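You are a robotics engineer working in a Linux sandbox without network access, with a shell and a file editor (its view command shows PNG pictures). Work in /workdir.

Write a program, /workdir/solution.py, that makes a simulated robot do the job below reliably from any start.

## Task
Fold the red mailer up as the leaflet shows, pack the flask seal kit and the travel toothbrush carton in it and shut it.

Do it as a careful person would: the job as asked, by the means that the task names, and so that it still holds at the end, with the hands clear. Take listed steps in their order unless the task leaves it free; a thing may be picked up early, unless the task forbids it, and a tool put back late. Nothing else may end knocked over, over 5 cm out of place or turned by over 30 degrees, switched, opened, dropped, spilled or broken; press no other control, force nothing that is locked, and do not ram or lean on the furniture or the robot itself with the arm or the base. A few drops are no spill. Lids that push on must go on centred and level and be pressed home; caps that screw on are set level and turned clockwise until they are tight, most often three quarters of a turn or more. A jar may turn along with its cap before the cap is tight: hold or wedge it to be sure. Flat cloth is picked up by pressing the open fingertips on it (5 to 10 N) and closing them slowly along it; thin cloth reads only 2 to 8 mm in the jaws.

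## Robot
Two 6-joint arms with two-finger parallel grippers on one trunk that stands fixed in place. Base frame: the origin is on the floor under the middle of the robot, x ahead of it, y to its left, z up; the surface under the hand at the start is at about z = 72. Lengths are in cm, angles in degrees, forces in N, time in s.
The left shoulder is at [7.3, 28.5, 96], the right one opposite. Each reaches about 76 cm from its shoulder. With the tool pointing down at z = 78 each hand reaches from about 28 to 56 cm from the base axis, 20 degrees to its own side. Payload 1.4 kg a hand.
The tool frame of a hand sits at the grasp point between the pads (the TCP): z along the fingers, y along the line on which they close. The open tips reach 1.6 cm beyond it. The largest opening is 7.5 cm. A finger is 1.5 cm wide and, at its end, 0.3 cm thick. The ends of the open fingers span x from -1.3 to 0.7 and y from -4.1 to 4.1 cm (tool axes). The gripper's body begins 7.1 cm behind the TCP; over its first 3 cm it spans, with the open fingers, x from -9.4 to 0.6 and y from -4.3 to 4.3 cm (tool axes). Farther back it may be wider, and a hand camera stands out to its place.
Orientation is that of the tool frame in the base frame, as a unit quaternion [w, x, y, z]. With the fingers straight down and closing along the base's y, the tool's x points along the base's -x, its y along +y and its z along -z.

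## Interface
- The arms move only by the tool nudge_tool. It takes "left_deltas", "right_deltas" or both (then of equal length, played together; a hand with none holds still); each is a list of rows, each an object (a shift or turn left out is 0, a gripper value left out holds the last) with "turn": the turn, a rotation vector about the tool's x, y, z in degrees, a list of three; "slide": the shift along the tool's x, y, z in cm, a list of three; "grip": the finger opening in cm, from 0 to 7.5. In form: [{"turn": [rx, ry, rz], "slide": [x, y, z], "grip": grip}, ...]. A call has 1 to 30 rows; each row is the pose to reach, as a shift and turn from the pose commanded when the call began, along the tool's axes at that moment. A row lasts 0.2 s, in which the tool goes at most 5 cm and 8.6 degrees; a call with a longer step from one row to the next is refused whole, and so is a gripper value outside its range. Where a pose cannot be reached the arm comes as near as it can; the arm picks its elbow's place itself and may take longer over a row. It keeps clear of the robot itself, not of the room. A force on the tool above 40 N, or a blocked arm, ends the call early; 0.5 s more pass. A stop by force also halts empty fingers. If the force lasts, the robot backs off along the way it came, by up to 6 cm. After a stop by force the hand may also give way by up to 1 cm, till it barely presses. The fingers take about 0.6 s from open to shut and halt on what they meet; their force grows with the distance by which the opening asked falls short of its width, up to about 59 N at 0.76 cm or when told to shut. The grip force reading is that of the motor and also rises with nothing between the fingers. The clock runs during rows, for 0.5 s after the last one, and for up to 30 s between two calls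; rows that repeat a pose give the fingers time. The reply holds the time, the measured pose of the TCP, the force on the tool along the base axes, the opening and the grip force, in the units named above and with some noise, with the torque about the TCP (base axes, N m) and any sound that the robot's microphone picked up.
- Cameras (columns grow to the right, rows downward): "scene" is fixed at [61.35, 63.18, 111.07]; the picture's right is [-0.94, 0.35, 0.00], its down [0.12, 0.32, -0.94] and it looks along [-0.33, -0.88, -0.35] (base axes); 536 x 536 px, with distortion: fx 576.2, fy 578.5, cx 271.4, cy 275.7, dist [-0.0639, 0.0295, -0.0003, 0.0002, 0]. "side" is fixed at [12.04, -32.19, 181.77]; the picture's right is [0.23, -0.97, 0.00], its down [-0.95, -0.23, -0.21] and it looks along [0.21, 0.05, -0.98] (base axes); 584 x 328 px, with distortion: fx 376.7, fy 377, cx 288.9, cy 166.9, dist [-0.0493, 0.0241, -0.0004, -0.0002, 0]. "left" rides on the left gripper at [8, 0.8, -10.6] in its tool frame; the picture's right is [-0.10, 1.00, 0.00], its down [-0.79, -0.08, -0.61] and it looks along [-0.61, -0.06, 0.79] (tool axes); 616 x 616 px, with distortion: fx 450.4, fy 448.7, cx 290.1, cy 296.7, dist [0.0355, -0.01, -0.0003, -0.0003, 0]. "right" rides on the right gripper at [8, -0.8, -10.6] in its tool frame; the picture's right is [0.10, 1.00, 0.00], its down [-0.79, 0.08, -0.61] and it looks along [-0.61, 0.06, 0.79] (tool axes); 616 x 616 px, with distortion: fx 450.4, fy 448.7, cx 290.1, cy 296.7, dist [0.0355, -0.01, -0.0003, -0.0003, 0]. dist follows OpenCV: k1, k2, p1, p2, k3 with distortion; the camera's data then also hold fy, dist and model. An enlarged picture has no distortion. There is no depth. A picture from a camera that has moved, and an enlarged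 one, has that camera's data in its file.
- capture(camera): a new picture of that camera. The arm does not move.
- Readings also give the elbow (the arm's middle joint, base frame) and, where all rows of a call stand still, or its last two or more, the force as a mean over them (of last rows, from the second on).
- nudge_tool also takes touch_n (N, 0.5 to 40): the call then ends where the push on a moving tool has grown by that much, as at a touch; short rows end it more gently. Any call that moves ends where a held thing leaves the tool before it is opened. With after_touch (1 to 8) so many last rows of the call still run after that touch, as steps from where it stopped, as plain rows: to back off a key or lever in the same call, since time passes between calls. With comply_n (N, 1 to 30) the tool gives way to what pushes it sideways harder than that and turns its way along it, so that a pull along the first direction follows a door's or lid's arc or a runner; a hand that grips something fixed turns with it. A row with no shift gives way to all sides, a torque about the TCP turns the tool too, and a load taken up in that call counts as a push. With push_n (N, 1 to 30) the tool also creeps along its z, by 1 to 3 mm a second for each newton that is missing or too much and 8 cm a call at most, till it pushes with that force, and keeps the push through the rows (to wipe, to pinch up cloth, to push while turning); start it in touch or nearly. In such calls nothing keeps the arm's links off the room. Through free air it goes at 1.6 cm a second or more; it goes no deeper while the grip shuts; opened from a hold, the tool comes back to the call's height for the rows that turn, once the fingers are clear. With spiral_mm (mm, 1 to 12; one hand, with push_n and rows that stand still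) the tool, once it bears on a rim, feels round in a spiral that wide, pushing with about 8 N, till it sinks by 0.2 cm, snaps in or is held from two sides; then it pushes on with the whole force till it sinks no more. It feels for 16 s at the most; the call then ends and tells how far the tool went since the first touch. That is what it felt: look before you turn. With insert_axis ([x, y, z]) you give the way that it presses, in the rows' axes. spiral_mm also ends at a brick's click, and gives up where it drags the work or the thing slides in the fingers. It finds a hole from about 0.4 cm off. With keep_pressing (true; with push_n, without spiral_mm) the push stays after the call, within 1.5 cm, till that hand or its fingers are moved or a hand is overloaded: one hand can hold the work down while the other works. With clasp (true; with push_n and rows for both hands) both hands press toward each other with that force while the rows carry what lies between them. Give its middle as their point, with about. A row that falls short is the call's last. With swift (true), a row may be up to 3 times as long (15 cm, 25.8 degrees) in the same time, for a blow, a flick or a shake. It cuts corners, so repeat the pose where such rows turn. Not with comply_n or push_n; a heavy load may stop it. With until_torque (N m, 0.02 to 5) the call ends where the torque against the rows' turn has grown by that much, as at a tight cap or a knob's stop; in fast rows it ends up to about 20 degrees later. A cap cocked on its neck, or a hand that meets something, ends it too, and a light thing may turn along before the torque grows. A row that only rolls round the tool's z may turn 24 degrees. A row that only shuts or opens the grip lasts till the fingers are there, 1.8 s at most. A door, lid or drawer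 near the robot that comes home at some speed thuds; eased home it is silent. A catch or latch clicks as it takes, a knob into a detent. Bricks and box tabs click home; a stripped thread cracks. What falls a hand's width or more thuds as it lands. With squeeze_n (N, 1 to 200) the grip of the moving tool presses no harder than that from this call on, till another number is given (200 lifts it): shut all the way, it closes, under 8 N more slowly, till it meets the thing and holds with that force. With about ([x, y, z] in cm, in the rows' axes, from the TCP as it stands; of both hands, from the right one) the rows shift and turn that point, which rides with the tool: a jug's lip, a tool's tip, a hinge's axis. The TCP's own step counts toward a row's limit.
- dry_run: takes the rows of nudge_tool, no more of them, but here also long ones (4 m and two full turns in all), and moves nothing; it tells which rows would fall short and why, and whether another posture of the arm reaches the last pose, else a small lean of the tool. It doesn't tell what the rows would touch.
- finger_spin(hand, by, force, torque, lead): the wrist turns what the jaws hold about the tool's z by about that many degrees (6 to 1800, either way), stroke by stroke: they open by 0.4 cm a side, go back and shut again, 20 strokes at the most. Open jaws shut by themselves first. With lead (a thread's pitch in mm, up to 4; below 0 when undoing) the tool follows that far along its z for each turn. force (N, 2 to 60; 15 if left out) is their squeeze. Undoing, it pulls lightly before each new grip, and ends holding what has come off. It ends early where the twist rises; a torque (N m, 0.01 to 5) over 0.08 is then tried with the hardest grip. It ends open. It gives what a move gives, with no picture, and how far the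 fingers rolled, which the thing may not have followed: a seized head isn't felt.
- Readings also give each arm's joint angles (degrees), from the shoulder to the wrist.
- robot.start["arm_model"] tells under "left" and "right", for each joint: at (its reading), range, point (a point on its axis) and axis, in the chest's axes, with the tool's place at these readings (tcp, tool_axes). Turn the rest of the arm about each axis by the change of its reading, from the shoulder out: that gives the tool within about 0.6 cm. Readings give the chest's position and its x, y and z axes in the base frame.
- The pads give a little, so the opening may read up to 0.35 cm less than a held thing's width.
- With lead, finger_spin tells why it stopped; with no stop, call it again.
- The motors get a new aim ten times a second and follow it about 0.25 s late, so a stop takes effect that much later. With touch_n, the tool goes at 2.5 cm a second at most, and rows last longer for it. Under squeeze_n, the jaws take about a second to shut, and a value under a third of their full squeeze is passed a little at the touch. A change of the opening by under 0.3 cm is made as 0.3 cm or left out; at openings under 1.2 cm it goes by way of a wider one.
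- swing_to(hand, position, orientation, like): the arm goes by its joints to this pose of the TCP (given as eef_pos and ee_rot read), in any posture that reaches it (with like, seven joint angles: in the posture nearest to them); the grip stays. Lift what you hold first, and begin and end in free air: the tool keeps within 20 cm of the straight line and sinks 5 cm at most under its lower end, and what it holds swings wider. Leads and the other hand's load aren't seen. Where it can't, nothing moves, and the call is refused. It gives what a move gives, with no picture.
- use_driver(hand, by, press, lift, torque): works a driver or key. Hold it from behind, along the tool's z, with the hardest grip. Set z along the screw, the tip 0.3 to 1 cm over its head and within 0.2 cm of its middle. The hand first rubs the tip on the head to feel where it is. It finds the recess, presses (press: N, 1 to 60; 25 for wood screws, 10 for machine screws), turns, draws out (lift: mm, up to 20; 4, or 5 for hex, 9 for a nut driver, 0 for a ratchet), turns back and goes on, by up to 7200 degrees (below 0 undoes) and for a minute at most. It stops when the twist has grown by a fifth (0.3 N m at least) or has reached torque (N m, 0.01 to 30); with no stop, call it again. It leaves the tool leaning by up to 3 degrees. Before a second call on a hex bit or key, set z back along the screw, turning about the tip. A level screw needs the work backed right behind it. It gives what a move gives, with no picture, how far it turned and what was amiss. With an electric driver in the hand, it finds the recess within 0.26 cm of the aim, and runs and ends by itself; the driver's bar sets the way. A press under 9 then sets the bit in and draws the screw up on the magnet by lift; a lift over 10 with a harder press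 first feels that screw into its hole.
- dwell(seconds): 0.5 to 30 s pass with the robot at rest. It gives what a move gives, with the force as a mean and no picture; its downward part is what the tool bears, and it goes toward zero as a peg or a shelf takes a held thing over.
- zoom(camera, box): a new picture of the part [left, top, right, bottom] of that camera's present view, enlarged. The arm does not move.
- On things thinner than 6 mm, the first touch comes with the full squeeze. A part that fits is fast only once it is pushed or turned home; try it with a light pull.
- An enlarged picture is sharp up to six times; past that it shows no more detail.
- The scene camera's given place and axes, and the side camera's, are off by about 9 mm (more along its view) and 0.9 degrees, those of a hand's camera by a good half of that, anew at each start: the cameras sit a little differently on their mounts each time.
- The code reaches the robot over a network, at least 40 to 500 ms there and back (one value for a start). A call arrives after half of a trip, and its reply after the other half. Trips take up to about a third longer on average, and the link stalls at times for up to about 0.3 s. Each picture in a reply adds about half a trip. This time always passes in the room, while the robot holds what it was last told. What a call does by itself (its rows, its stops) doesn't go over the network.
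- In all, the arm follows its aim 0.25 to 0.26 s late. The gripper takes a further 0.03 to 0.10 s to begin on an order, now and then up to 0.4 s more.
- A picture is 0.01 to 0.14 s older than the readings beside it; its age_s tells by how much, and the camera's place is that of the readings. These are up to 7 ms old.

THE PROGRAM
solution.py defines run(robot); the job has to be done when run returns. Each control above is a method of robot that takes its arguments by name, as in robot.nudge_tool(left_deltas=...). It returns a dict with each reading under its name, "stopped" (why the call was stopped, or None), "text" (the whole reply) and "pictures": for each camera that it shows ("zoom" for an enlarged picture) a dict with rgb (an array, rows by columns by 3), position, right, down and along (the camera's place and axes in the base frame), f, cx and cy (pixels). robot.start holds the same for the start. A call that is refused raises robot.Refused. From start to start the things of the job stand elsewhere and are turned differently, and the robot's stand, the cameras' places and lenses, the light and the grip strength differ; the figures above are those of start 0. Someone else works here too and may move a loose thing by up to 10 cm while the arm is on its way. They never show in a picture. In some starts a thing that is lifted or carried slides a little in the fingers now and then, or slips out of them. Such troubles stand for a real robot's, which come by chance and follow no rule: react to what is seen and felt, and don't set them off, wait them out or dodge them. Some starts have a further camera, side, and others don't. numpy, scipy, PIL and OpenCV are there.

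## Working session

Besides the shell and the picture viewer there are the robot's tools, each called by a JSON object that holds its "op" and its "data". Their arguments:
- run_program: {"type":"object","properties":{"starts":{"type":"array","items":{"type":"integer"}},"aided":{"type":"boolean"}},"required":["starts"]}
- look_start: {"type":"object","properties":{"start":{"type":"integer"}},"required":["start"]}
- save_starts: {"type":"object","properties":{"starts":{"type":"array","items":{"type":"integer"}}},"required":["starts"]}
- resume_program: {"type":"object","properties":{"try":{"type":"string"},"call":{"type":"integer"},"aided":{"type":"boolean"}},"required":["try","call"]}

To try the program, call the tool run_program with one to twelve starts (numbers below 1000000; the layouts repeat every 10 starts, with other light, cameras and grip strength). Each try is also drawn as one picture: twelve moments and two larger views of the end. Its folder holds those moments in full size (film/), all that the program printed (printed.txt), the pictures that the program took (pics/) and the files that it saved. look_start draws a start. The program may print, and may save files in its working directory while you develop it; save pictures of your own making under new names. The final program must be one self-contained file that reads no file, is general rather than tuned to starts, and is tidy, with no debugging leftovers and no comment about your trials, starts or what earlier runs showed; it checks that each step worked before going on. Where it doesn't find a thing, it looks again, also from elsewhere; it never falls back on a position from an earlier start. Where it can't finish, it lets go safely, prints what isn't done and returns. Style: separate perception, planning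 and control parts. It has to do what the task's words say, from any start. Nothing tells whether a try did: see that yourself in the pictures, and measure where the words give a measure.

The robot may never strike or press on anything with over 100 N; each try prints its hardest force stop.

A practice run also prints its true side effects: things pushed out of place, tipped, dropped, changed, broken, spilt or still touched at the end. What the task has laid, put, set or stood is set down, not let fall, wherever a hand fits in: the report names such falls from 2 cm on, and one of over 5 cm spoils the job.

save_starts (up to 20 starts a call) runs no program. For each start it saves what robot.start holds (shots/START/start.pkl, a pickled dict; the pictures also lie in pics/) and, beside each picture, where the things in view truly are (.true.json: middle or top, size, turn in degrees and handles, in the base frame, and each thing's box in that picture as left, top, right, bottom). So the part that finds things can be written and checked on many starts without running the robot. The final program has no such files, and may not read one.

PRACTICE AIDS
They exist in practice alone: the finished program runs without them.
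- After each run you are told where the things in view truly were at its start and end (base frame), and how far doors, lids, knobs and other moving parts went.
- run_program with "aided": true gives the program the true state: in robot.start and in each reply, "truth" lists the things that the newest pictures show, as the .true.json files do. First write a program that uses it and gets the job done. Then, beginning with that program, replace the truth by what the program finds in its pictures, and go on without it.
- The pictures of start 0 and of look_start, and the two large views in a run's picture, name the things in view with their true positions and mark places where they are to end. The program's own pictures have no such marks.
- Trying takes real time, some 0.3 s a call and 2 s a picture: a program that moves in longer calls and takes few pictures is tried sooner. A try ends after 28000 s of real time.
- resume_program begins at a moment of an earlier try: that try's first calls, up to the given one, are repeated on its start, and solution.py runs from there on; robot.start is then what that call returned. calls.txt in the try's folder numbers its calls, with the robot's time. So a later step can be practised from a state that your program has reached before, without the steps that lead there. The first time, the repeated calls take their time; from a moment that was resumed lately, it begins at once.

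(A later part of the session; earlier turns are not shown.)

```bash
cd /workdir && cat src/g_*.py src/h_*.py src/i_*.py
```

```text
GAZE = np.array([-0.36, 0.0, 0.933])


def gazing(arm, R, target, distance):
    """Poses with axes R from which the camera has the target in the clear part of its picture, above the fingers."""
    return placed(R, arm.mount[:3, 3] + distance * GAZE, target)


def plan_view(room, arm, other, target, distance, source):
    """An easy pose from which the hand's camera sees the target, from about the direction `source`."""
    R = np.array([hand(x, y, camera) for x in range(-60, 31, 15) for y in range(-60, 61, 15)
                  for camera in range(0, 360, 30)])
    T = np.concatenate([gazing(arm, R, target, distance * k) for k in (1.0, 0.85)])
    off = np.degrees(np.arccos(np.clip(-(T[:, :3, :3] @ GAZE) @ unit(source), -1, 1)))
    travel = np.abs(arm.kin.solve(T) - arm.q) @ JOINT_REACH
    cost = off + 0.04 * travel + 2 * np.maximum(18 - arm.margin(T), 0) + np.repeat((0, 8), len(R))
    T = T[np.argsort(cost)[:300]]
    gaps = room.clearance(arm, T, FULL_OPEN, other)
    if room.mailer is not None:
        nearness = np.min(list(room.mailer.gaps(arm.camera(T)[:, :3, 3]).values()), 0)
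        gaps = np.minimum(gaps, nearness / 3)
    for berth in (5, 3):
        usable = (arm.margin(T) > 6) & (gaps > berth)
        if usable.any():
            return T[usable][0]
    raise Trouble('the %s hand finds no place to look from' % arm.name)


def plan_sightings(room, arm, other, count, seed):
    """Poses that show the flat blank to the hand's camera, and that between them tell the most about the arm."""
    rng, box = np.random.default_rng(seed), room.mailer
    rim = np.concatenate([RIMS[name][0] for name in PANELS])[::4]
    rim = apply(box.pose, rim[(np.abs(rim[:, 0]) > 10.5) | (np.abs(rim[:, 1] - 5.3) > 16.5)])
    T = np.array([gazing(arm, hand(rng.uniform(-50, 15), arm.side * rng.uniform(-15, 58), rng.uniform(0, 360)),
                         apply(box.pose, (rng.uniform(-12, 12), rng.uniform(-8, 18), 0)), rng.uniform(23, 36))
                  for _ in range(1500)])
    seen = apply(inv(arm.camera(T)), rim)
    across, down = np.moveaxis(seen[..., :2] / np.maximum(seen[..., 2:], 1), -1, 0)
    clear = (np.abs(across) < 0.55) & (down > -0.58) & (down < np.where(np.abs(across) < 0.2, 0.3, -0.15))
    T = T[(clear.mean(1) > 0.25) & (arm.margin(T) > 10)]
    T = T[room.clearance(arm, T, FULL_OPEN, other) > 5.5]
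    if len(T) < count:
        raise Trouble('the %s hand cannot get a view of the blank' % arm.name)

    q = arm.kin.solve(T)
    cameras = [e.true_pose(q) @ arm.mount @ e.mount
               for e in (Errors(arm.kin, v) for v in np.vstack([0 * Errors.SPREAD, 0.1 * np.diag(Errors.SPREAD)]))]
    J = np.stack([np.hstack([(C - cameras[0])[:, :3, 3] / 0.006, rotvec((C @ inv(cameras[0]))[:, :3, :3]) / 0.012])
                  for C in cameras[1:]], -1)
    gains, known, chosen = J.swapaxes(1, 2) @ J, np.eye(J.shape[-1]), []
    for _ in range(count):
        worth = np.linalg.slogdet(known + gains)[1]
        worth[chosen] = 0
        chosen.append(int(worth.argmax()))
        known += gains[chosen[-1]]
    tour, last = [], arm.q
    while chosen:
        tour.append(min(chosen, key=lambda i: np.abs(q[i] - last) @ JOINT_REACH))
        chosen.remove(tour[-1])
        last = q[tour[-1]]
    return T[tour]


class Flank:
    """The mailer's frame for work on its right (+1) or left (-1) side: u runs outward on that side."""

    def __init__(self, box, side):
        self.pose, self.side = box.pose, side
        self.letter = 'R' if side > 0 else 'L'
        self.side_wall = [name + self.letter for name in ('outer', 'top', 'inner')]

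    def vector(self, u, v, w):
        return self.pose[:3, :3] @ (self.side * u, v, w)

    def point(self, u, v, w):
        return self.pose[:3, 3] + self.vector(u, v, w)

    def axes(self, lean_u, lean_v, camera):
        return self.pose[:3, :3] @ hand(self.side * lean_u, lean_v, 90 + self.side * (camera - 90))

    def tip(self, posture, place, point=TIP):
        return placed(self.axes(*posture), point, self.point(*place))

    def rest(self, posture, place, opening=0.0, point=TIP):
        return resting(self.axes(*posture), opening, point, self.point(*place))


def pad_point(R, opening, outward):
    """The end of the pad of the finger that lies toward `outward`."""
    return TIP + (0, np.sign(R[:, 1] @ outward) * opening / 2, 0)


def easy_axes(arm, point):
    """Fingers down, the camera toward the arm's shoulder, and the wrist leant that way as far as the reach needs."""
    back = arm.kin.point[0, :2] - point[:2]
    lean = np.interp(np.linalg.norm(back), (45, 64, 70), (0, 32, 42)) * unit(back)
    return hand(*lean, bearing(*back))


Nook = namedtuple('Nook', 'place outward')


def _nook_pairs():
    """Inner corners of the blank's outline that face each other, so that two fingertips can hold it between them."""
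    pairs = []
    for s in (1, -1):
        front = Nook(np.array([-14.85 * s, -5.9, 0]), unit((-s, -1, 0)))
        back = Nook(np.array([14.85 * s, 5.9, 0]), unit((s, 1, 0)))
        flap = Nook(np.array([8.9 * s, 21.45, 0]), unit((s, 0.75, 0)))
        notch = Nook(np.array([0, -11.05, 0]), unit((0, -1, 0)))
        for pair in ((front, back), (front, flap), (notch, flap)):
            pairs += [pair, pair[::-1]]
    return pairs


NOOK_PAIRS = _nook_pairs()


def clear_of(nook, box, T, out, up):
    """The pose T in a nook, drawn out of it and raised."""
    return shifted(T, out * box.pose[:3, :3] @ nook.outward + up * UP)


def plan_drag(room, arms, goal):
    """Two fingertips in nooks of the flat blank take it toward the goal, as far as they can in one stroke.

    Returns the blank's poses and, for each arm, its nook and its poses.
    """
    box = room.mailer
    shift, turn = np.subtract(goal[:2], (box.x, box.y)), wrap(goal[2] - box.yaw)
    count = int(max(np.linalg.norm(shift) / 1.5, abs(turn) / 4)) + 2
    way = [box.at(*((box.x, box.y) + min(1.0, 1.8 * s) * shift), box.yaw + s * turn)
           for s in np.linspace(0, 1, count)]
    options = []
    for nooks in NOOK_PAIRS:
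        strokes, ease = {}, np.full(count, 25.0)
        for arm, nook in zip(arms, nooks):
            points = np.array([apply(b.pose, nook.place) for b in way])
            poses = np.array([resting(easy_axes(arm, p), 0.0, TIP, p) for p in points])
            clear = np.array([clear_of(nook, b, T, 1.6, 4) for b, T in zip(way, poses)])
            strokes[arm] = nook, poses
            ease = np.min([ease, arm.margin(poses), arm.margin(clear) + 4, 8 + 2 * gap_to_leaflet(arm, poses),
                           8 * (points[:, 0] - room.table_x)], 0)
        ease = np.minimum(ease, 0.75 * arms_gap(*[arm.balls(strokes[arm][1], 0.0) for arm in arms]))
        for least in (8, 4.5):
            reached = count if ease.min() > least else int((ease > least).argmin())
            if reached > 1:
                options.append((least, reached, ease[:reached].min(),
                                {arm: (nook, poses[:reached]) for arm, (nook, poses) in strokes.items()}))
    if not options:
        raise Trouble('the blank lies where the two hands cannot take hold of it')
    _, reached, _, strokes = max(options, key=lambda option: option[:3])
    return way[:reached], strokes


def item_grasps(item):
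    """Tool poses, in the item's frame, that take it across its width."""
    return [resting(hand(lean, tilt, camera), item.size[1], TIP, (0, 0, 0.35 - item.size[2] / 2))
            for camera in (0, 180) for lean in (0, -15, 15, -30, 30) for tilt in (0, -8, 8)]


def is_aside(item, box):
    """Whether an item lies clear of all the folding."""
    ends = apply(item.pose, np.outer((-0.5, 0.5), item.size * (1, 0, 0)))
    return (np.abs(ends[:, 1]).min() - item.size[1] / 2 > 38
            and np.linalg.norm(ends[:, :2] - (box.x, box.y), axis=1).min() - item.size[1] / 2 > 28)


def parking_places(room, item):
    """Free places for an item at its end of the table; `room` is without that item."""
    side = 1 if item.pose[1, 3] > room.mailer.y else -1
    places = [Item(shifted(on_table(x, side * y, yaw), item.size[2] / 2 * UP), item.size)
              for y in (42, 45, 49) for x in (42, 49, 36) for yaw in (0, 180)]
    return [place.pose for place in places
            if is_aside(place, room.mailer) and place.pose[0, 3] - item.size[0] / 2 > room.table_x
            and all(gap(place.pose, other.pose)[0] > 12 for other in room.items.values())]


def plan_carry(room, arms, item, goals):
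    """The arm, grasp and goal with which an item is moved most easily; `room` is without that item."""
    options = []
    for arm, grasp in itertools.product(arms, item_grasps(item)):
        T = np.array([item.pose] + goals) @ grasp
        ease = np.minimum(arm.margin(T), arm.margin(shifted(T, 5 * UP))).clip(max=25)
        ease = np.minimum(ease, 30 * room.clearance(arm, T, item.size[1] + 1.2, skip=['table']))
        upright = 0.1 * np.degrees(np.arccos(-grasp[2, 2]))
        options += [(min(ease[0], e) - upright - 0.3 * i, arm, grasp, goals[i]) for i, e in enumerate(ease[1:])]
    if not options:
        raise Trouble('there is no free place for an article')
    return max(options, key=lambda option: option[0])[1:]


class Crease:
    """A point on a crease that lies on the table, and the way in which its panel sticks out from there."""

    def __init__(self, flank, place, out, camera, tilt=0.0):
        self.origin, self.out = flank.point(*place, CARD / 2), flank.vector(*out, 0)
        self.along = flank.vector(abs(out[1]), abs(out[0]), 0)
        self._axes = lambda lean: flank.axes(*(lean * np.array(out) + tilt * np.abs(out[::-1])), camera)

    def radial(self, angle):
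        return cosd(angle) * self.out + sind(angle) * UP

    def point(self, angle, radius, behind=0.0):
        return self.origin + radius * self.radial(angle) - behind * self.radial(angle + 90)

    def polar(self, point):
        d = point - self.origin
        return bearing(d @ self.out, d[2]), np.hypot(d @ self.out, d[2])

    def tip(self, lean, out, up):
        return placed(self._axes(lean), TIP, self.origin + out * self.out + (up - CARD / 2) * UP)

    def rest(self, lean, out, up, opening=0.0):
        """Like tip, but `up` is the height of the lowest fingertip and `out` that of the outer finger's pad."""
        R = self._axes(lean)
        return resting(R, opening, self.pad(opening), self.origin + out * self.out + (up - CARD / 2) * UP)

    def pad(self, opening):
        return TIP + (0, np.sign(self._axes(0)[:, 1] @ self.out) * opening / 2, 0)

    def behind(self, lean, angle, radius, offset=0.5):
        """The shut fingers' tip against the outside of the panel."""
        return placed(self._axes(lean), TIP, self.point(angle, radius, offset))


def against(box, panel, spot, R, opening=0.0, point=TIP):
    """The pose with axes R that has `point` over a spot of a panel and that finger just touching its outside."""
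    F = box.frames()[panel]
    T = placed(R, point, apply(F, (*spot, 0)))
    P, radii = apply(inv(F) @ T, finger_centres(opening)), BALL_RADII[:FINGERS]
    normals, offsets = HULLS[panel]
    beside = np.maximum((P[:, :2] @ normals.T - offsets).max(1), 0)
    over = (beside < radii) & (finger_centres(opening)[:, 1] * point[1] >= 0)
    return shifted(T, -(P[over, 2] + np.sqrt(radii[over] ** 2 - beside[over] ** 2)).max() * F[:3, 2])


def pushing(box, panel, spot, R, force=0.0, off=0.0, opening=0.0, point=TIP):
    """The step in which a fingertip pushes on the outside of a panel, or stands `off` from it."""
    normal = box.frames()[panel][:3, 2]
    return Step(shifted(against(box, panel, spot, R, opening, point), -off * normal), opening, force * normal)


def between(x, table):
    """The row of a table {x: values} at x."""
    return [np.interp(x, list(table), column) for column in np.transpose(list(table.values()))]


def face_grasp(box, panel, spot, lean, camera):
    """The pose, in the mailer's frame, that takes a panel by its faces from beyond its far edge."""
    F = panel_frames(box.angles)[panel]
    R = F[:3, :3] @ rot((1, 0, 0), -90 * np.sign(spot[1])) @ hand(lean, 0, camera)
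    return placed(R, TIP, apply(F, (*spot, CARD / 2)))


def wall_grasp(room, u, lean, camera):
    """A grasp of the front wall; the inner finger stays above what is packed."""
    return face_grasp(room.mailer, 'front', (u, -9.7 if room.packed else -8.85), lean, camera)


def astride(box, R, opening, u):
    """The pose with axes R that has one fingertip on the lid and the other on the tuck flap."""
    frames, across = box.frames(), box.pose[:3, 0]
    tips = finger_centres(opening)[BALL_DEPTH[:FINGERS] > 1] @ R.T
    ahead = (tips - tips.mean(0)) @ R[:, 1] * (R[:, 1] @ box.pose[:3, 1]) < 0
    faces = [(frames['flap'], tips[ahead]), (frames['lid'], tips[~ahead])]
    offsets = [F[:3, 2] @ F[:3, 3] - (finger @ F[:3, 2]).max() - 0.17 for F, finger in faces]
    offsets.append(u + across @ (box.pose[:3, 3] - R @ TIP))
    return pose(R, np.linalg.solve([F[:3, 2] for F, _ in faces] + [across], offsets))


def plan_turn(room, arms, goal):
    """One hand on the front wall takes the mailer toward the goal, as far as it can.

    Returns the arm, its grasp in the mailer's frame, and the mailer's poses.
    """
    box, end = room.mailer, on_table(*goal)
    count = int(max(gap(box.pose, end)[0] / 2.5, gap(box.pose, end)[1] / 8)) + 2
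    poses = np.array([blend(box.pose, end, s) for s in np.linspace(0, 1, count)])
    options = []
    for arm, u, lean, camera in itertools.product(arms, (-6, -3.5, 3.5, 6), (-30, -15, 0, 15, 30), (0, 180)):
        grasp = wall_grasp(room, u, lean, camera)
        ease = arm.margin(poses @ grasp).clip(max=25)
        if ease[:2].min() < 6:
            continue
        centres = arm.balls(poses @ grasp, 3.0)
        own = box.gaps(apply(box.pose @ inv(poses), centres))
        gaps = [g for name, g in own.items() if not name.startswith('front')]
        gaps += [g for name, g in room.gaps(centres).items() if name not in own]
        ease = np.minimum(ease, 12 * (np.min(gaps, 0) - BALL_RADII).min(-1))
        reached = count if ease.min() > 6 else int((ease > 6).argmin())
        if reached > 1:
            options.append((reached, ease[:reached].min() - 0.1 * abs(lean) - 0.3 * abs(u), arm, grasp))
    if not options:
        raise Trouble('the mailer stands where no hand can take hold of it')
    reached, _, arm, grasp = max(options, key=lambda option: option[:2])
    return arm, grasp, poses[:reached]


class Lookout:
    """Takes the hands' cameras to where they can see, and keeps the room up to date."""

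    SEARCH_SPOTS = [(x, y) for y in (22, -22, 42, -44, 0) for x in (36, 53)]
    SOURCES = ((-0.4, 0.55, 0.8), (-0.62, 0.35, 0.8), (-0.12, 0.55, 0.85))
    LOW_SOURCES = ((0, 0.9, 0.42), (-0.3, 0.8, 0.55))

    def __init__(self, rig):
        self.rig, self.room = rig, rig.room
        self.fixed = [name for name in ('side', 'scene') if name in rig.robot.start['pictures']]

    def view(self, arm, target, distance, source):
        goal = plan_view(self.room, arm, self.rig.other(arm), np.asarray(target, float), distance, source)
        self.rig.go(arm, goal, FULL_OPEN, hold=2)
        return self.rig.picture(arm.name)

    def view_spot(self, x, y, distance):
        """A picture of a spot on the table from above, by the nearer hand."""
        arm = self.rig.left if y > 0 else self.rig.right
        back = arm.kin.point[0, :2] - (x, y)
        if abs(y) < 20:
            self.rig.park(self.rig.other(arm))
        return self.view(arm, (x, y, TABLE_Z), distance, (*(back / 110), 1))

    def find_blank(self, pictures):
        for spots in ([], [(42, 12), (42, -12)], self.SEARCH_SPOTS):
            pictures = pictures + [self.view_spot(x, y, 40) for x, y in spots]
            box, score = search_mailer(Mailer(43, 0, 0), pictures, (18, 30, 175), (3, 3, 10))
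            if score > 0.6:
                self.room.mailer, _ = search_mailer(box, pictures, (3, 3, 8), (1, 1, 2))
                return
        raise Trouble('the blank is nowhere to be seen')

    def survey(self):
        """Find the things roughly, then use the flat blank to learn how far the arms' readings are off."""
        rig, room = self.rig, self.room
        pictures = [Picture(data, rig.arms, name) for name, data in rig.robot.start['pictures'].items()]
        for article in (KIT, CARTON):
            for _, item in self._candidates(article, pictures)[:1]:
                room.items[article] = item
        self.find_blank(pictures)
        for seed in range(3):
            pictures = []
            for arm in rig.arms:
                rig.park(rig.other(arm))
                for T in plan_sightings(room, arm, rig.other(arm), 11, seed):
                    rig.go(arm, T, FULL_OPEN, hold=2)
                    pictures.append(rig.picture(arm.name))
            if self._calibrate(pictures):
                room.table_x = min(room.table_x, max(apply(room.mailer.pose, OUTLINE)[:, 0].min() + 2, 25.0))
                return
            for arm in rig.arms:
                arm.recalibrate(Errors(arm.kin))
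                rig.park(arm)
            self.find_blank([rig.picture(name) for name in self.fixed + ['left', 'right']])
        raise Trouble('the cameras do not agree about the blank')

    def _calibrate(self, pictures):
        """Fit the arms' errors to the pictures, each round starting from the last; tells whether they agree."""
        arms = self.rig.arms
        for rough in (True, False, False):
            sightings = list(filter(None, (sight_blank(picture, self.room.mailer, rough) for picture in pictures)))
            if len(sightings) < 4:
                return False
            errors, self.room.mailer, misses = calibrate(arms, sightings, self.room.mailer)
            for arm in arms:
                arm.recalibrate(errors[arm])
        return all(sum(s.arm is arm and miss < 3 for s, miss in zip(sightings, misses)) >= 9 for arm in arms)

    @staticmethod
    def _candidates(article, pictures):
        return sorted((found for p in pictures for found in search_item(article, p)), key=lambda found: -found[0])

    def item(self, article):
        """Look closely at where an article lies on the table; search for it if it is no longer there."""
        def leads():
            if article in self.room.items:
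                yield self.room.items[article].pose[:2, 3]
            for _, item in self._candidates(article, [self.rig.picture(name) for name in self.fixed])[:3]:
                yield item.pose[:2, 3]
            yield from self.SEARCH_SPOTS

        for spot in leads():
            for _ in range(3):
                found = self._candidates(article, [self.view_spot(*spot, 27)])
                if not found:
                    break
                score, item = found[0]
                if score > 0.7 and np.linalg.norm(item.pose[:2, 3] - spot) < 5:
                    self.room.items[article] = item
                    return item
                spot = item.pose[:2, 3]
        raise Trouble('the %s is nowhere to be seen on the table' % article.name)

    def still_there(self, arm, article):
        """Whether the article is still under the hand that hovers over it."""
        return lies_as_seen(article, self.room.items[article], self.rig.picture(arm.name))

    def shows_inside(self, article):
        """Whether the article lies in the open mailer."""
        box = self.room.mailer
        picture = self.view(self.rig.left, apply(box.pose, (0, 0, 2)), 30, box.pose[:3, :3] @ (-0.1, -0.2, 1))
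        return tinted_area(article, picture, Item(shifted(box.pose, 3 * UP), (18.5, 10, 1))) > 6

    def mailer(self, *arms, **doubts):
        """Look at the mailer with the hands that are free: both, unless they are named."""
        arms, expected = arms or self.rig.arms, self.room.mailer
        target = apply(expected.pose, (0, 2, 2))
        choices = [[unit(source) * (1, arm.side, 1) for arm in arms]
                   for source in (self.LOW_SOURCES if expected.angles['lid'] > 30 else self.SOURCES)]
        fits = []
        for sources in sorted(choices, key=lambda choice: edge_on(expected, doubts, target + 37 * np.array(choice))):
            pictures = [self.view(arm, target, 37, source) for arm, source in zip(arms, sources)]
            fits.append(track_mailer(expected, pictures, doubts))
            box, verdict = min(fits, key=lambda fit: (not fit[1].sound, -fit[1].share))
            if verdict.share > 0.5:
                self.room.mailer = box
            if verdict.sound:
                break
        if verdict.share < 0.56:
            raise Trouble('the mailer does not look as it should')
        return box


def hold_down(rig, arm, flank, posture, place, rise=0.0):
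    """Press the mailer to the table with the shut fingers, at a place that may have risen off it."""
    T = flank.rest(posture, place)
    arm.point = TIP
    rig.go(arm, shifted(T, (rise + 2.5) * UP), 0.0)
    lead = rig.settle(arm, shifted(T, (rise + 0.6) * UP), 0.15, 2)
    if rise:
        rig.move(arm, Step(shifted(T, lead + rise * UP), None, -5 * UP), hold=1)
    try:
        rig.move(arm, Step(shifted(T, lead), None, -22 * UP), hold=1)
    except Trouble:
        rig.move(arm, Step(shifted(T, lead), None, -17 * UP), hold=1)


def let_go(rig, arm, way=0.5):
    """Stop pressing, lift the fingers, and draw them back."""
    up = shifted(arm.aim, 2 * UP)
    rig.move(arm, Step(arm.aim, None, (0, 0, 0)), up, shifted(up, -way * up[:3, 2]))


def grip_card(rig, arm, T, squeeze):
    """Take a panel by its faces."""
    arm.point = TIP
    rig.go(arm, shifted(T, -4.5 * T[:3, 2]), 3.2 if rig.room.packed else 3.8)
    rig.settle(arm, T, 0.2, 1)
    rig.pinch(arm, squeeze)
    if not 0.08 < arm.opening < 0.8:
        raise Trouble('the fingers have missed the card')


def release_card(rig, arm):
    rig.release(arm, 2.6 if rig.room.packed else 3.5)
    rig.move(arm, shifted(arm.aim, -5 * arm.aim[:3, 2]))


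def back_off(rig):
    """Let go of whatever the hands touch, and draw them out along their fingers."""
    for arm in rig.arms:
        arm.load = NO_LOAD
        with suppress(Trouble):
            rig.move(arm, Step(arm.pose, None, (0, 0, 0)), hold=2)
    for arm in rig.arms:
        if rig.room.clearance(arm, arm.pose, arm.opening) < 2:
            with suppress(Trouble):
                rig.release(arm, arm.opening + 1.5 if arm.opening > 0.08 else None)
            with suppress(Trouble):
                rig.move(arm, shifted(arm.pose, 1.5 * UP - 6 * arm.pose[:3, 2]), hold=2, speed=6)


def hover(rig, arm, item, grasp):
    """Bring the open fingers over an item; returns how far the aim has to lead them."""
    T, arm.point = item.pose @ grasp, TIP
    rig.go(arm, shifted(T, (item.size[2] + 2.2) * UP), min(FULL_OPEN, item.size[1] + 3))
    return rig.settle(arm, shifted(T, (item.size[2] + 0.5) * UP), 0.2, 2)


def pick_up(rig, arm, item, grasp, lead):
    """Take the item under the fingers and lift it; returns the hand's pose in the item's frame."""
    rig.move(arm, shifted(item.pose @ grasp, lead), hold=1, speed=6)
    rig.pinch(arm, 12)
    if abs(arm.opening - item.size[1]) > 0.6:
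        raise Trouble('the fingers have not closed across the article')
    held = inv(item.pose) @ arm.pose
    arm.load = apply(inv(held), np.outer(np.linspace(-1, 1, 5), (item.size[0] / 2 - 1.2, 0, 0)))
    rig.move(arm, shifted(arm.aim, 2.5 * UP), speed=8)
    return held


def set_down(rig, arm, T, height):
    """Come down on the pose T from that height and let go; tells whether the fingers still had their load."""
    rig.go(arm, shifted(T, (height + 1.5) * UP), speed=12)
    lead = rig.settle(arm, shifted(T, height * UP), 0.2, 2)
    kept = arm.opening > 1
    if kept:
        rig.move(arm, shifted(T, lead - 0.1 * UP), hold=1, speed=5)
    rig.release(arm, arm.opening + 1.2)
    arm.load = NO_LOAD
    rig.move(arm, shifted(T, (height + 3) * UP))
    return kept


def pry(rig, arm, crease, lever, top):
    """Push on an edge that lies flat, toward a crease, and lift it by friction so that the crease takes a set."""
    opening, force = 2.5, 10.0
    arm.point = crease.pad(opening)

    def at(angle, radius):
        return crease.rest(9, radius * cosd(angle), radius * sind(angle), opening)

    rig.go(arm, shifted(at(0, lever + 1.8), 2.5 * UP), opening)
    lead = rig.settle(arm, shifted(at(0, lever + 1.6), 0.6 * UP), 0.15, 2)
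    rig.move(arm, Step(shifted(at(0, lever + 1.5), lead), None, -2 * UP),
             Step(at(0, lever), None, -force * crease.out - 2 * UP), hold=2, speed=4)
    rig.move(arm, *[Step(at(a, lever), None, 1.5 * crease.radial(a + 90) - force * crease.radial(a))
                    for a in np.linspace(0, top, 16)[1:]], speed=4.5, hold=1)
    reached, _ = crease.polar(apply(arm.pose, arm.point))
    rig.move(arm, Step(at(reached, lever + 2.2), None, (0, 0, 0)), speed=5)


def scoop(rig, arm, crease, lever, height):
    """Slide the shut fingers under a panel's raised edge."""
    arm.point = TIP
    rig.go(arm, crease.rest(50, lever + 2.2, 2), 0.0)
    lead = rig.settle(arm, crease.rest(50, lever + 1, 0.5), 0.2, 1)
    rig.move(arm, *[shifted(crease.rest(50, r, height), lead) for r in (lever, lever - 1.5)], speed=5, hold=1)


def sweep(rig, arm, crease, radius, leans, start, end, force=4.5):
    """Lead a wall from behind, from one angle to another."""
    angles = np.linspace(start, end, int(abs(end - start) / 11) + 2)
    rig.move(arm, *[Step(crease.behind(np.interp(a, (45, 110, 150), leans), a, radius), None,
                         force * crease.radial(a + 90)) for a in angles],
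             speed=6 if force else 8, hold=2 if force else 0)


def spring_back(rig, arm, crease, radius, leans, top):
    """Let a wall that was bent well past its place come back, and leave it."""
    sweep(rig, arm, crease, radius, leans, top - 10, 0.5 * top, 0)
    rig.move(arm, shifted(arm.aim, 3 * crease.out + UP))


def crease_wall(rig, arm, crease, radius, leans, start):
    """Bend a wall over as far as it goes and keep it there, so that it comes back to about upright."""
    sweep(rig, arm, crease, radius, leans, start, 135)
    sweep(rig, arm, crease, radius, leans, 135, 148, 13)
    rig.wait(25)
    spring_back(rig, arm, crease, radius, leans, 148)


def fold_in(rig, arm, flank, at, start, top, force):
    """Bend an ear or a wing from outside; `at(angle, force, off)` gives the fingertip's step."""
    arm.point = TIP
    T = at(start, 0, 1.1).pose
    rig.go(arm, shifted(T, flank.vector(3.2, 0, 0.8)), 0.0)
    rig.settle(arm, T, 0.2, 1)
    rig.move(arm, *[at(a, force, 0) for a in np.linspace(start, top, 14)], speed=6, hold=2)
    rig.wait(8)
    rig.move(arm, *[at(a, 0, 0) for a in np.linspace(top, 62, 6)[1:]], speed=8)
    rig.move(arm, shifted(arm.aim, flank.vector(3, 0, 1)))
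```

```bash
cd /workdir && cat dev/mock3.py && cat src/f_*.py
```

```text
# kinematic dry run with perfect eyes: python3 dev/mock3.py seed...
import sys,glob,pickle,time,traceback,collections,os
os.environ['OMP_NUM_THREADS']=os.environ['OPENBLAS_NUM_THREADS']='1'
exec(compile(''.join(open(f).read() for f in sorted(glob.glob('/workdir/src/[a-j]_*.py'))),'solution.py','exec'))
LAY=[((34.9,-13.3,-64),(46.3,14.6,47),(29.6,-39,44)),((44.7,-8.7,-168),(47.6,17.2,-114),(41.7,-53.1,-21)),((45.7,-7.1,-82),(49.7,29.4,-55),(35.4,-37.1,-119)),((45.6,-2,-33),(36.4,27.3,81),(45,-31.4,48)),((45.6,6.1,-102),(56.2,40.2,0),(52.6,-21.5,20)),((37.6,-3.2,-121),(39,17.9,44),(36.4,-32.4,-157)),((44.7,-3.1,180),(55.3,23.2,89),(39.6,-40.7,108)),((45.8,-12.2,-125),(41.7,11.8,-44),(46.1,-41.4,-32)),((35.9,4.6,-110),(39,37,34),(41.1,-35.6,34)),((48.8,11.6,-146),(43,41.6,-86),(32.1,-31.7,136))]
def caller(): return next((f.name for f in traceback.extract_stack()[::-1] if f.name in vars(Job)),'survey')+('/go' if 'go' in [f.name for f in traceback.extract_stack()] else '')
class Robot:
    class Refused(Exception): pass
    def __init__(s,n): s.start=pickle.load(open(f'/workdir/shots/{n}/start.pkl','rb'))
    def __getattr__(s,k): return lambda **kw: dict(text='',stopped=None)
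Rig0,Job0=Rig,Job
class Rig(Rig0):
    width=0
    def picture(s,c): return None
    def _send(s,rows,options):
        Rig0._send(s,rows,options); sq=options.get('squeeze_n')
        if sq: s.width={12:W.get('width'),20:0.95,200:0}.get(sq,0.27); s.clicks+=sq==20
        C={a:a.balls(a.pose,a.opening) for a in s.arms}; who=caller()
        for a,steps in rows.items():
            T=np.array([t.pose for t in steps]); a.pose=a.aim; a.q=a.errors.readings(a.aim)
            if any(t.grip is not None for t in steps): a.opening=max(a.grip,s.width if sq else 0)
            if a.margin(T).min()<0: print('  q',who,np.round(a.errors.readings(T)[a.margin(T).argmin()]),np.round(a.errors.offset))
            C[a]=a.balls(T,a.opening); G=s.room.gaps(C[a])
            for k,v in (('margin',a.margin(T).min()),('table',(G['table']-BALL_RADII)[:,BALL_DEPTH<0].min()),('zone',min((G[k]-BALL_RADII).min() for k in KEEP_OUT))): S[k,who]=min(S.get((k,who),99),v)
        S['arms',who]=min(S.get(('arms',who),99),arms_gap(*C.values()).min())
W={}; S={}
def track_mailer(e,pictures,doubts):
    k=0.25 if 'blank' not in W else 1
    b=e.at(e.x+rng.normal(0,.3),e.y+rng.normal(0,.35),e.yaw+rng.normal(0,.8)).bent(**{n:e.angles[n]+rng.normal(0,1.5) for n in doubts if n!='base'})
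    return b,Verdict(0,1,True)
def search_mailer(*a): return Mailer(*W['lay'][0]),1
def lies_as_seen(*a): return True
def tinted_area(*a): return 9
def outline_of(*a): return None
def cands(article,pictures):
    W['width']=article.size[1]; it=job.room.items.get(article)
    if it is None: x,y,yaw=W['lay'][1+(article is CARTON)]; it=Item(shifted(on_table(x+rng.normal(0,1),y+rng.normal(0,1),yaw),.9*UP),np.array(article.size))
    return [(1,it)]
Lookout._candidates=staticmethod(cands)
def cal(s,p):
    for a in s.rig.arms: a.recalibrate(Errors(a.kin,0.8*rng.normal(size=24)*Errors.SPREAD+np.r_[np.zeros(15),0.4,0.2,np.zeros(7)]))
    return True
Lookout._calibrate=cal
class Job(Job0):
    def until(s,done,action,tries=3,**d):
        def f(i):
            try: action(i)
            except Trouble as e: print(seed,'TROUBLE',getattr(action,'func',action).__name__,e,[x.name for x in traceback.extract_tb(sys.exc_info()[2])][-4:-1],flush=True); raise
        Job0.until(s,done,f,tries,**d)
Job.__dict__
def caller(): 
    st=[f.name for f in traceback.extract_stack()]
    return next((n for n in st[::-1] if n in vars(Job0)),'survey')+('/go' if 'go' in st else '')
for seed in map(int,sys.argv[1:]):
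    rng=np.random.default_rng(seed); W['lay']=LAY[seed%10]; t0=time.time(); job=Job(Robot(seed%20))
    for name,step in job.steps():
        try: step()
        except Trouble as e: print(seed,'FAILED',name,e,[x.name for x in traceback.extract_tb(sys.exc_info()[2])][-5:-1]); break
    print(seed,'%.0fs'%(time.time()-t0),end='; ',flush=True)
print()
for kind,lim in (('margin',4),('table',0.6),('zone',0.5),('arms',2)): print(kind,' '.join('%s:%.1f'%(w,v) for (k,w),v in sorted(S.items(),key=lambda i:i[1]) if k==kind and v<lim))


# ===========================================================================
# Control
# ===========================================================================

def within_a_row(last, T):
    """T, or as much of the way to it as one row may go."""
    distance, angle = gap(last, T)
    return blend(last, T, 1 / max(1, distance / 4.8, angle / 8.3))


class Rig:
    """Plays true poses on the two soft arms."""

    ROW_TIME = 0.2

    def __init__(self, robot, room):
        self.robot, self.room = robot, room
        self.left, self.right = Arm('left', robot.start), Arm('right', robot.start)
        self.arms = (self.left, self.right)
        self.adrift = set(self.arms)
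        self.clicks = 0

    def other(self, arm):
        return self.left if arm is self.right else self.right

    def on_side(self, side):
        return self.right if side > 0 else self.left

    def call(self, control, **arguments):
        try:
            reply = getattr(self.robot, control)(**arguments)
        except self.robot.Refused as refusal:
            raise Trouble('%s was refused: %s' % (control, refusal))
        if 'left_eef_pos' in reply:
            for arm in self.arms:
                arm.read(reply)
        self.clicks += 'click' in str(reply.get('heard'))
        return reply

    def wait(self, seconds):
        self.call('dwell', seconds=seconds)

    def picture(self, camera):
        return Picture(self.call('capture', camera=camera)['pictures'][camera], self.arms, camera)

    def _rows(self, paths, speed, turn):
        """The steps of each arm, cut into rows that the arms play together."""
        rows = {arm: [Step(arm.aim, None, arm.push)] for arm in paths}
        for steps in zip(*paths.values()):
            legs, count = {}, 1
            for arm, step in zip(paths, steps):
                last = rows[arm][-1]
                step = step if isinstance(step, Step) else Step(step)
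                step = step._replace(push=last.push if step.push is None else np.asarray(step.push, float))
                distance, angle = gap(last.pose, step.pose)
                count = max(count, distance / speed / self.ROW_TIME, angle / turn / self.ROW_TIME,
                            np.linalg.norm(step.push - last.push) / 2.5)
                legs[arm] = last, step
            count = math.ceil(count - 1e-6)
            for arm, (last, step) in legs.items():
                rows[arm] += [Step(blend(last.pose, step.pose, s, arm.point), step.grip,
                                   last.push + s * (step.push - last.push)) for s in np.arange(1, count + 1) / count]
        return {arm: steps[1:] for arm, steps in rows.items()}

    def _send(self, rows, options):
        """One call; returns why it was stopped, if it was."""
        arguments, orders = dict(options), {}
        for arm, steps in rows.items():
            deltas = arguments[arm.name + '_deltas'] = []
            order = arm.sent
            for step in steps:
                order = within_a_row(order, arm.order(step.pose, step.push))
                orders[arm], D = (step, order), inv(arm.sent) @ order
                deltas.append({'slide': D[:3, 3].tolist(), 'turn': rotvec(D[:3, :3]).tolist()})
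                if step.grip is not None:
                    deltas[-1]['grip'] = arm.grip = float(np.clip(step.grip, 0, FULL_OPEN))
        reply = self.call('nudge_tool', **arguments)
        for arm, (step, order) in orders.items():
            arm.sent, arm.aim, arm.push = order, step.pose, step.push
        if 'out of reach' in reply['text'] and not reply['stopped']:
            for arm in rows:
                arm.forget_aim()
                self._anchor(arm)
            raise Trouble('an arm has fallen short of its way')
        return reply['stopped']

    def play(self, paths, speed=12.0, turn=30.0, hold=0, slips=2, **options):
        """Lead one or both arms through their steps; card may slip in the fingers, any other stop is trouble.

        A stop makes the robot forget what both arms were told.
        """
        rows = {arm: steps + steps[-1:] * hold for arm, steps in self._rows(paths, speed, turn).items()}
        for first in range(0, len(rows[next(iter(rows))]), 30):
            stop = self._send({arm: steps[first:first + 30] for arm, steps in rows.items()}, options)
            if not stop:
                continue
            waiting = {arm: [Step(arm.aim, None, arm.push)] for arm in self.arms if arm not in rows}
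            for arm in self.arms:
                arm.forget_aim()
                self.adrift.add(arm)
            row = re.search(r'row (\d+).*left the tool', stop)
            if not (row and slips):
                raise Trouble('the move ended early: %s' % stop)
            if waiting:
                self.play(waiting, slips=0)
            rest = {arm: steps[first + int(row.group(1)) - 1:] for arm, steps in rows.items()}
            return self.play(rest, speed, turn, 1, slips - 1, **options)

    def move(self, arm, *steps, **options):
        self.play({arm: steps}, **options)

    def relax(self, arm):
        """Stop pushing. This has to come before the fingers open, or the hand would fly on."""
        self.move(arm, Step(arm.aim, None, (0, 0, 0)), hold=2)

    def pinch(self, arm, squeeze):
        """Shut the fingers with that force, until they have come to rest."""
        self.move(arm, Step(arm.aim, 0.0), hold=4, squeeze_n=squeeze)
        for _ in range(6):
            before = arm.opening
            self.wait(0.5)
            if before - arm.opening < 0.05:
                break

    def release(self, arm, opening):
        self.relax(arm)
        self.move(arm, Step(arm.aim, opening), hold=2, squeeze_n=200)

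    def settle(self, arm, T, tolerance=0.1, tries=3):
        """Bring the working point to its place in T; returns how far the aim had to lead it."""
        lead = np.zeros(3)
        self.move(arm, T, hold=1)
        for _ in range(tries):
            miss = apply(T, arm.point) - apply(arm.pose, arm.point)
            if np.linalg.norm(miss) < tolerance:
                break
            lead += 0.8 * miss
            self.move(arm, shifted(T, lead), hold=1)
        return lead

    def track(self, arm, steps, lead=(0, 0, 0), limit=2.5, tolerance=0.3, **options):
        """Go through the steps one by one, leading the aim by what the working point has been falling short."""
        lead = np.array(lead, float)
        for step in steps:
            for _ in range(3):
                self.move(arm, step._replace(pose=shifted(step.pose, lead)), hold=1, **options)
                miss = apply(step.pose, arm.point) - apply(arm.pose, arm.point)
                lead += 0.7 * miss
                lead *= limit / max(limit, np.linalg.norm(lead))
                if np.linalg.norm(miss) < tolerance:
                    break
        return lead

    def _anchor(self, arm):
        """Tell the arm an absolute pose, so that what it was last told is known again."""
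        order = arm.order(arm.aim, arm.push)
        x, y, z, w = Rotation.from_matrix(order[:3, :3]).as_quat()
        self.call('swing_to', hand=arm.name, position=order[:3, 3].tolist(), orientation=[w, x, y, z],
                  like=np.insert(arm.q, 2, 0).tolist())
        arm.sent = order
        self.adrift.discard(arm)

    def go(self, arm, goal, grip=None, speed=18.0, hold=0):
        """Take the hand to a pose through free air; the fingers shut at the outset, and open once there is room."""
        if arm.margin(goal) < 0:
            raise Trouble('a pose is out of the %s arm\'s reach' % arm.name)
        if grip is not None and grip < arm.opening - 0.3:
            way = [arm.aim] + plan_transit(self.room, arm, self.other(arm), goal, grip)
        else:
            way = plan_transit(self.room, arm, self.other(arm), goal, arm.opening)
        grips = [grip] * len(way)
        if grip is not None and grip > arm.opening + 0.3:
            tight = np.flatnonzero(self.room.clearance(arm, np.array([arm.aim] + way), grip)[:-1] < 1)
            wait = tight[-1] + 1 if len(tight) else 0
            way, grips, hold = way + [goal], ([None] * wait + grips + [grip])[:len(way) + 1], max(hold, 2)
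        self.move(arm, *[Step(T, g, (0, 0, 0)) for T, g in zip(way, grips)], speed=speed, turn=36.0, hold=hold)
        if arm in self.adrift:
            self._anchor(arm)

    def park(self, arm):
        """Take a hand out of the other's way."""
        goal = placed(hand(0, 0, 180), TIP, (32, arm.side * 40, 90))
        if gap(arm.aim, goal)[0] > 1:
            self.go(arm, goal)
```

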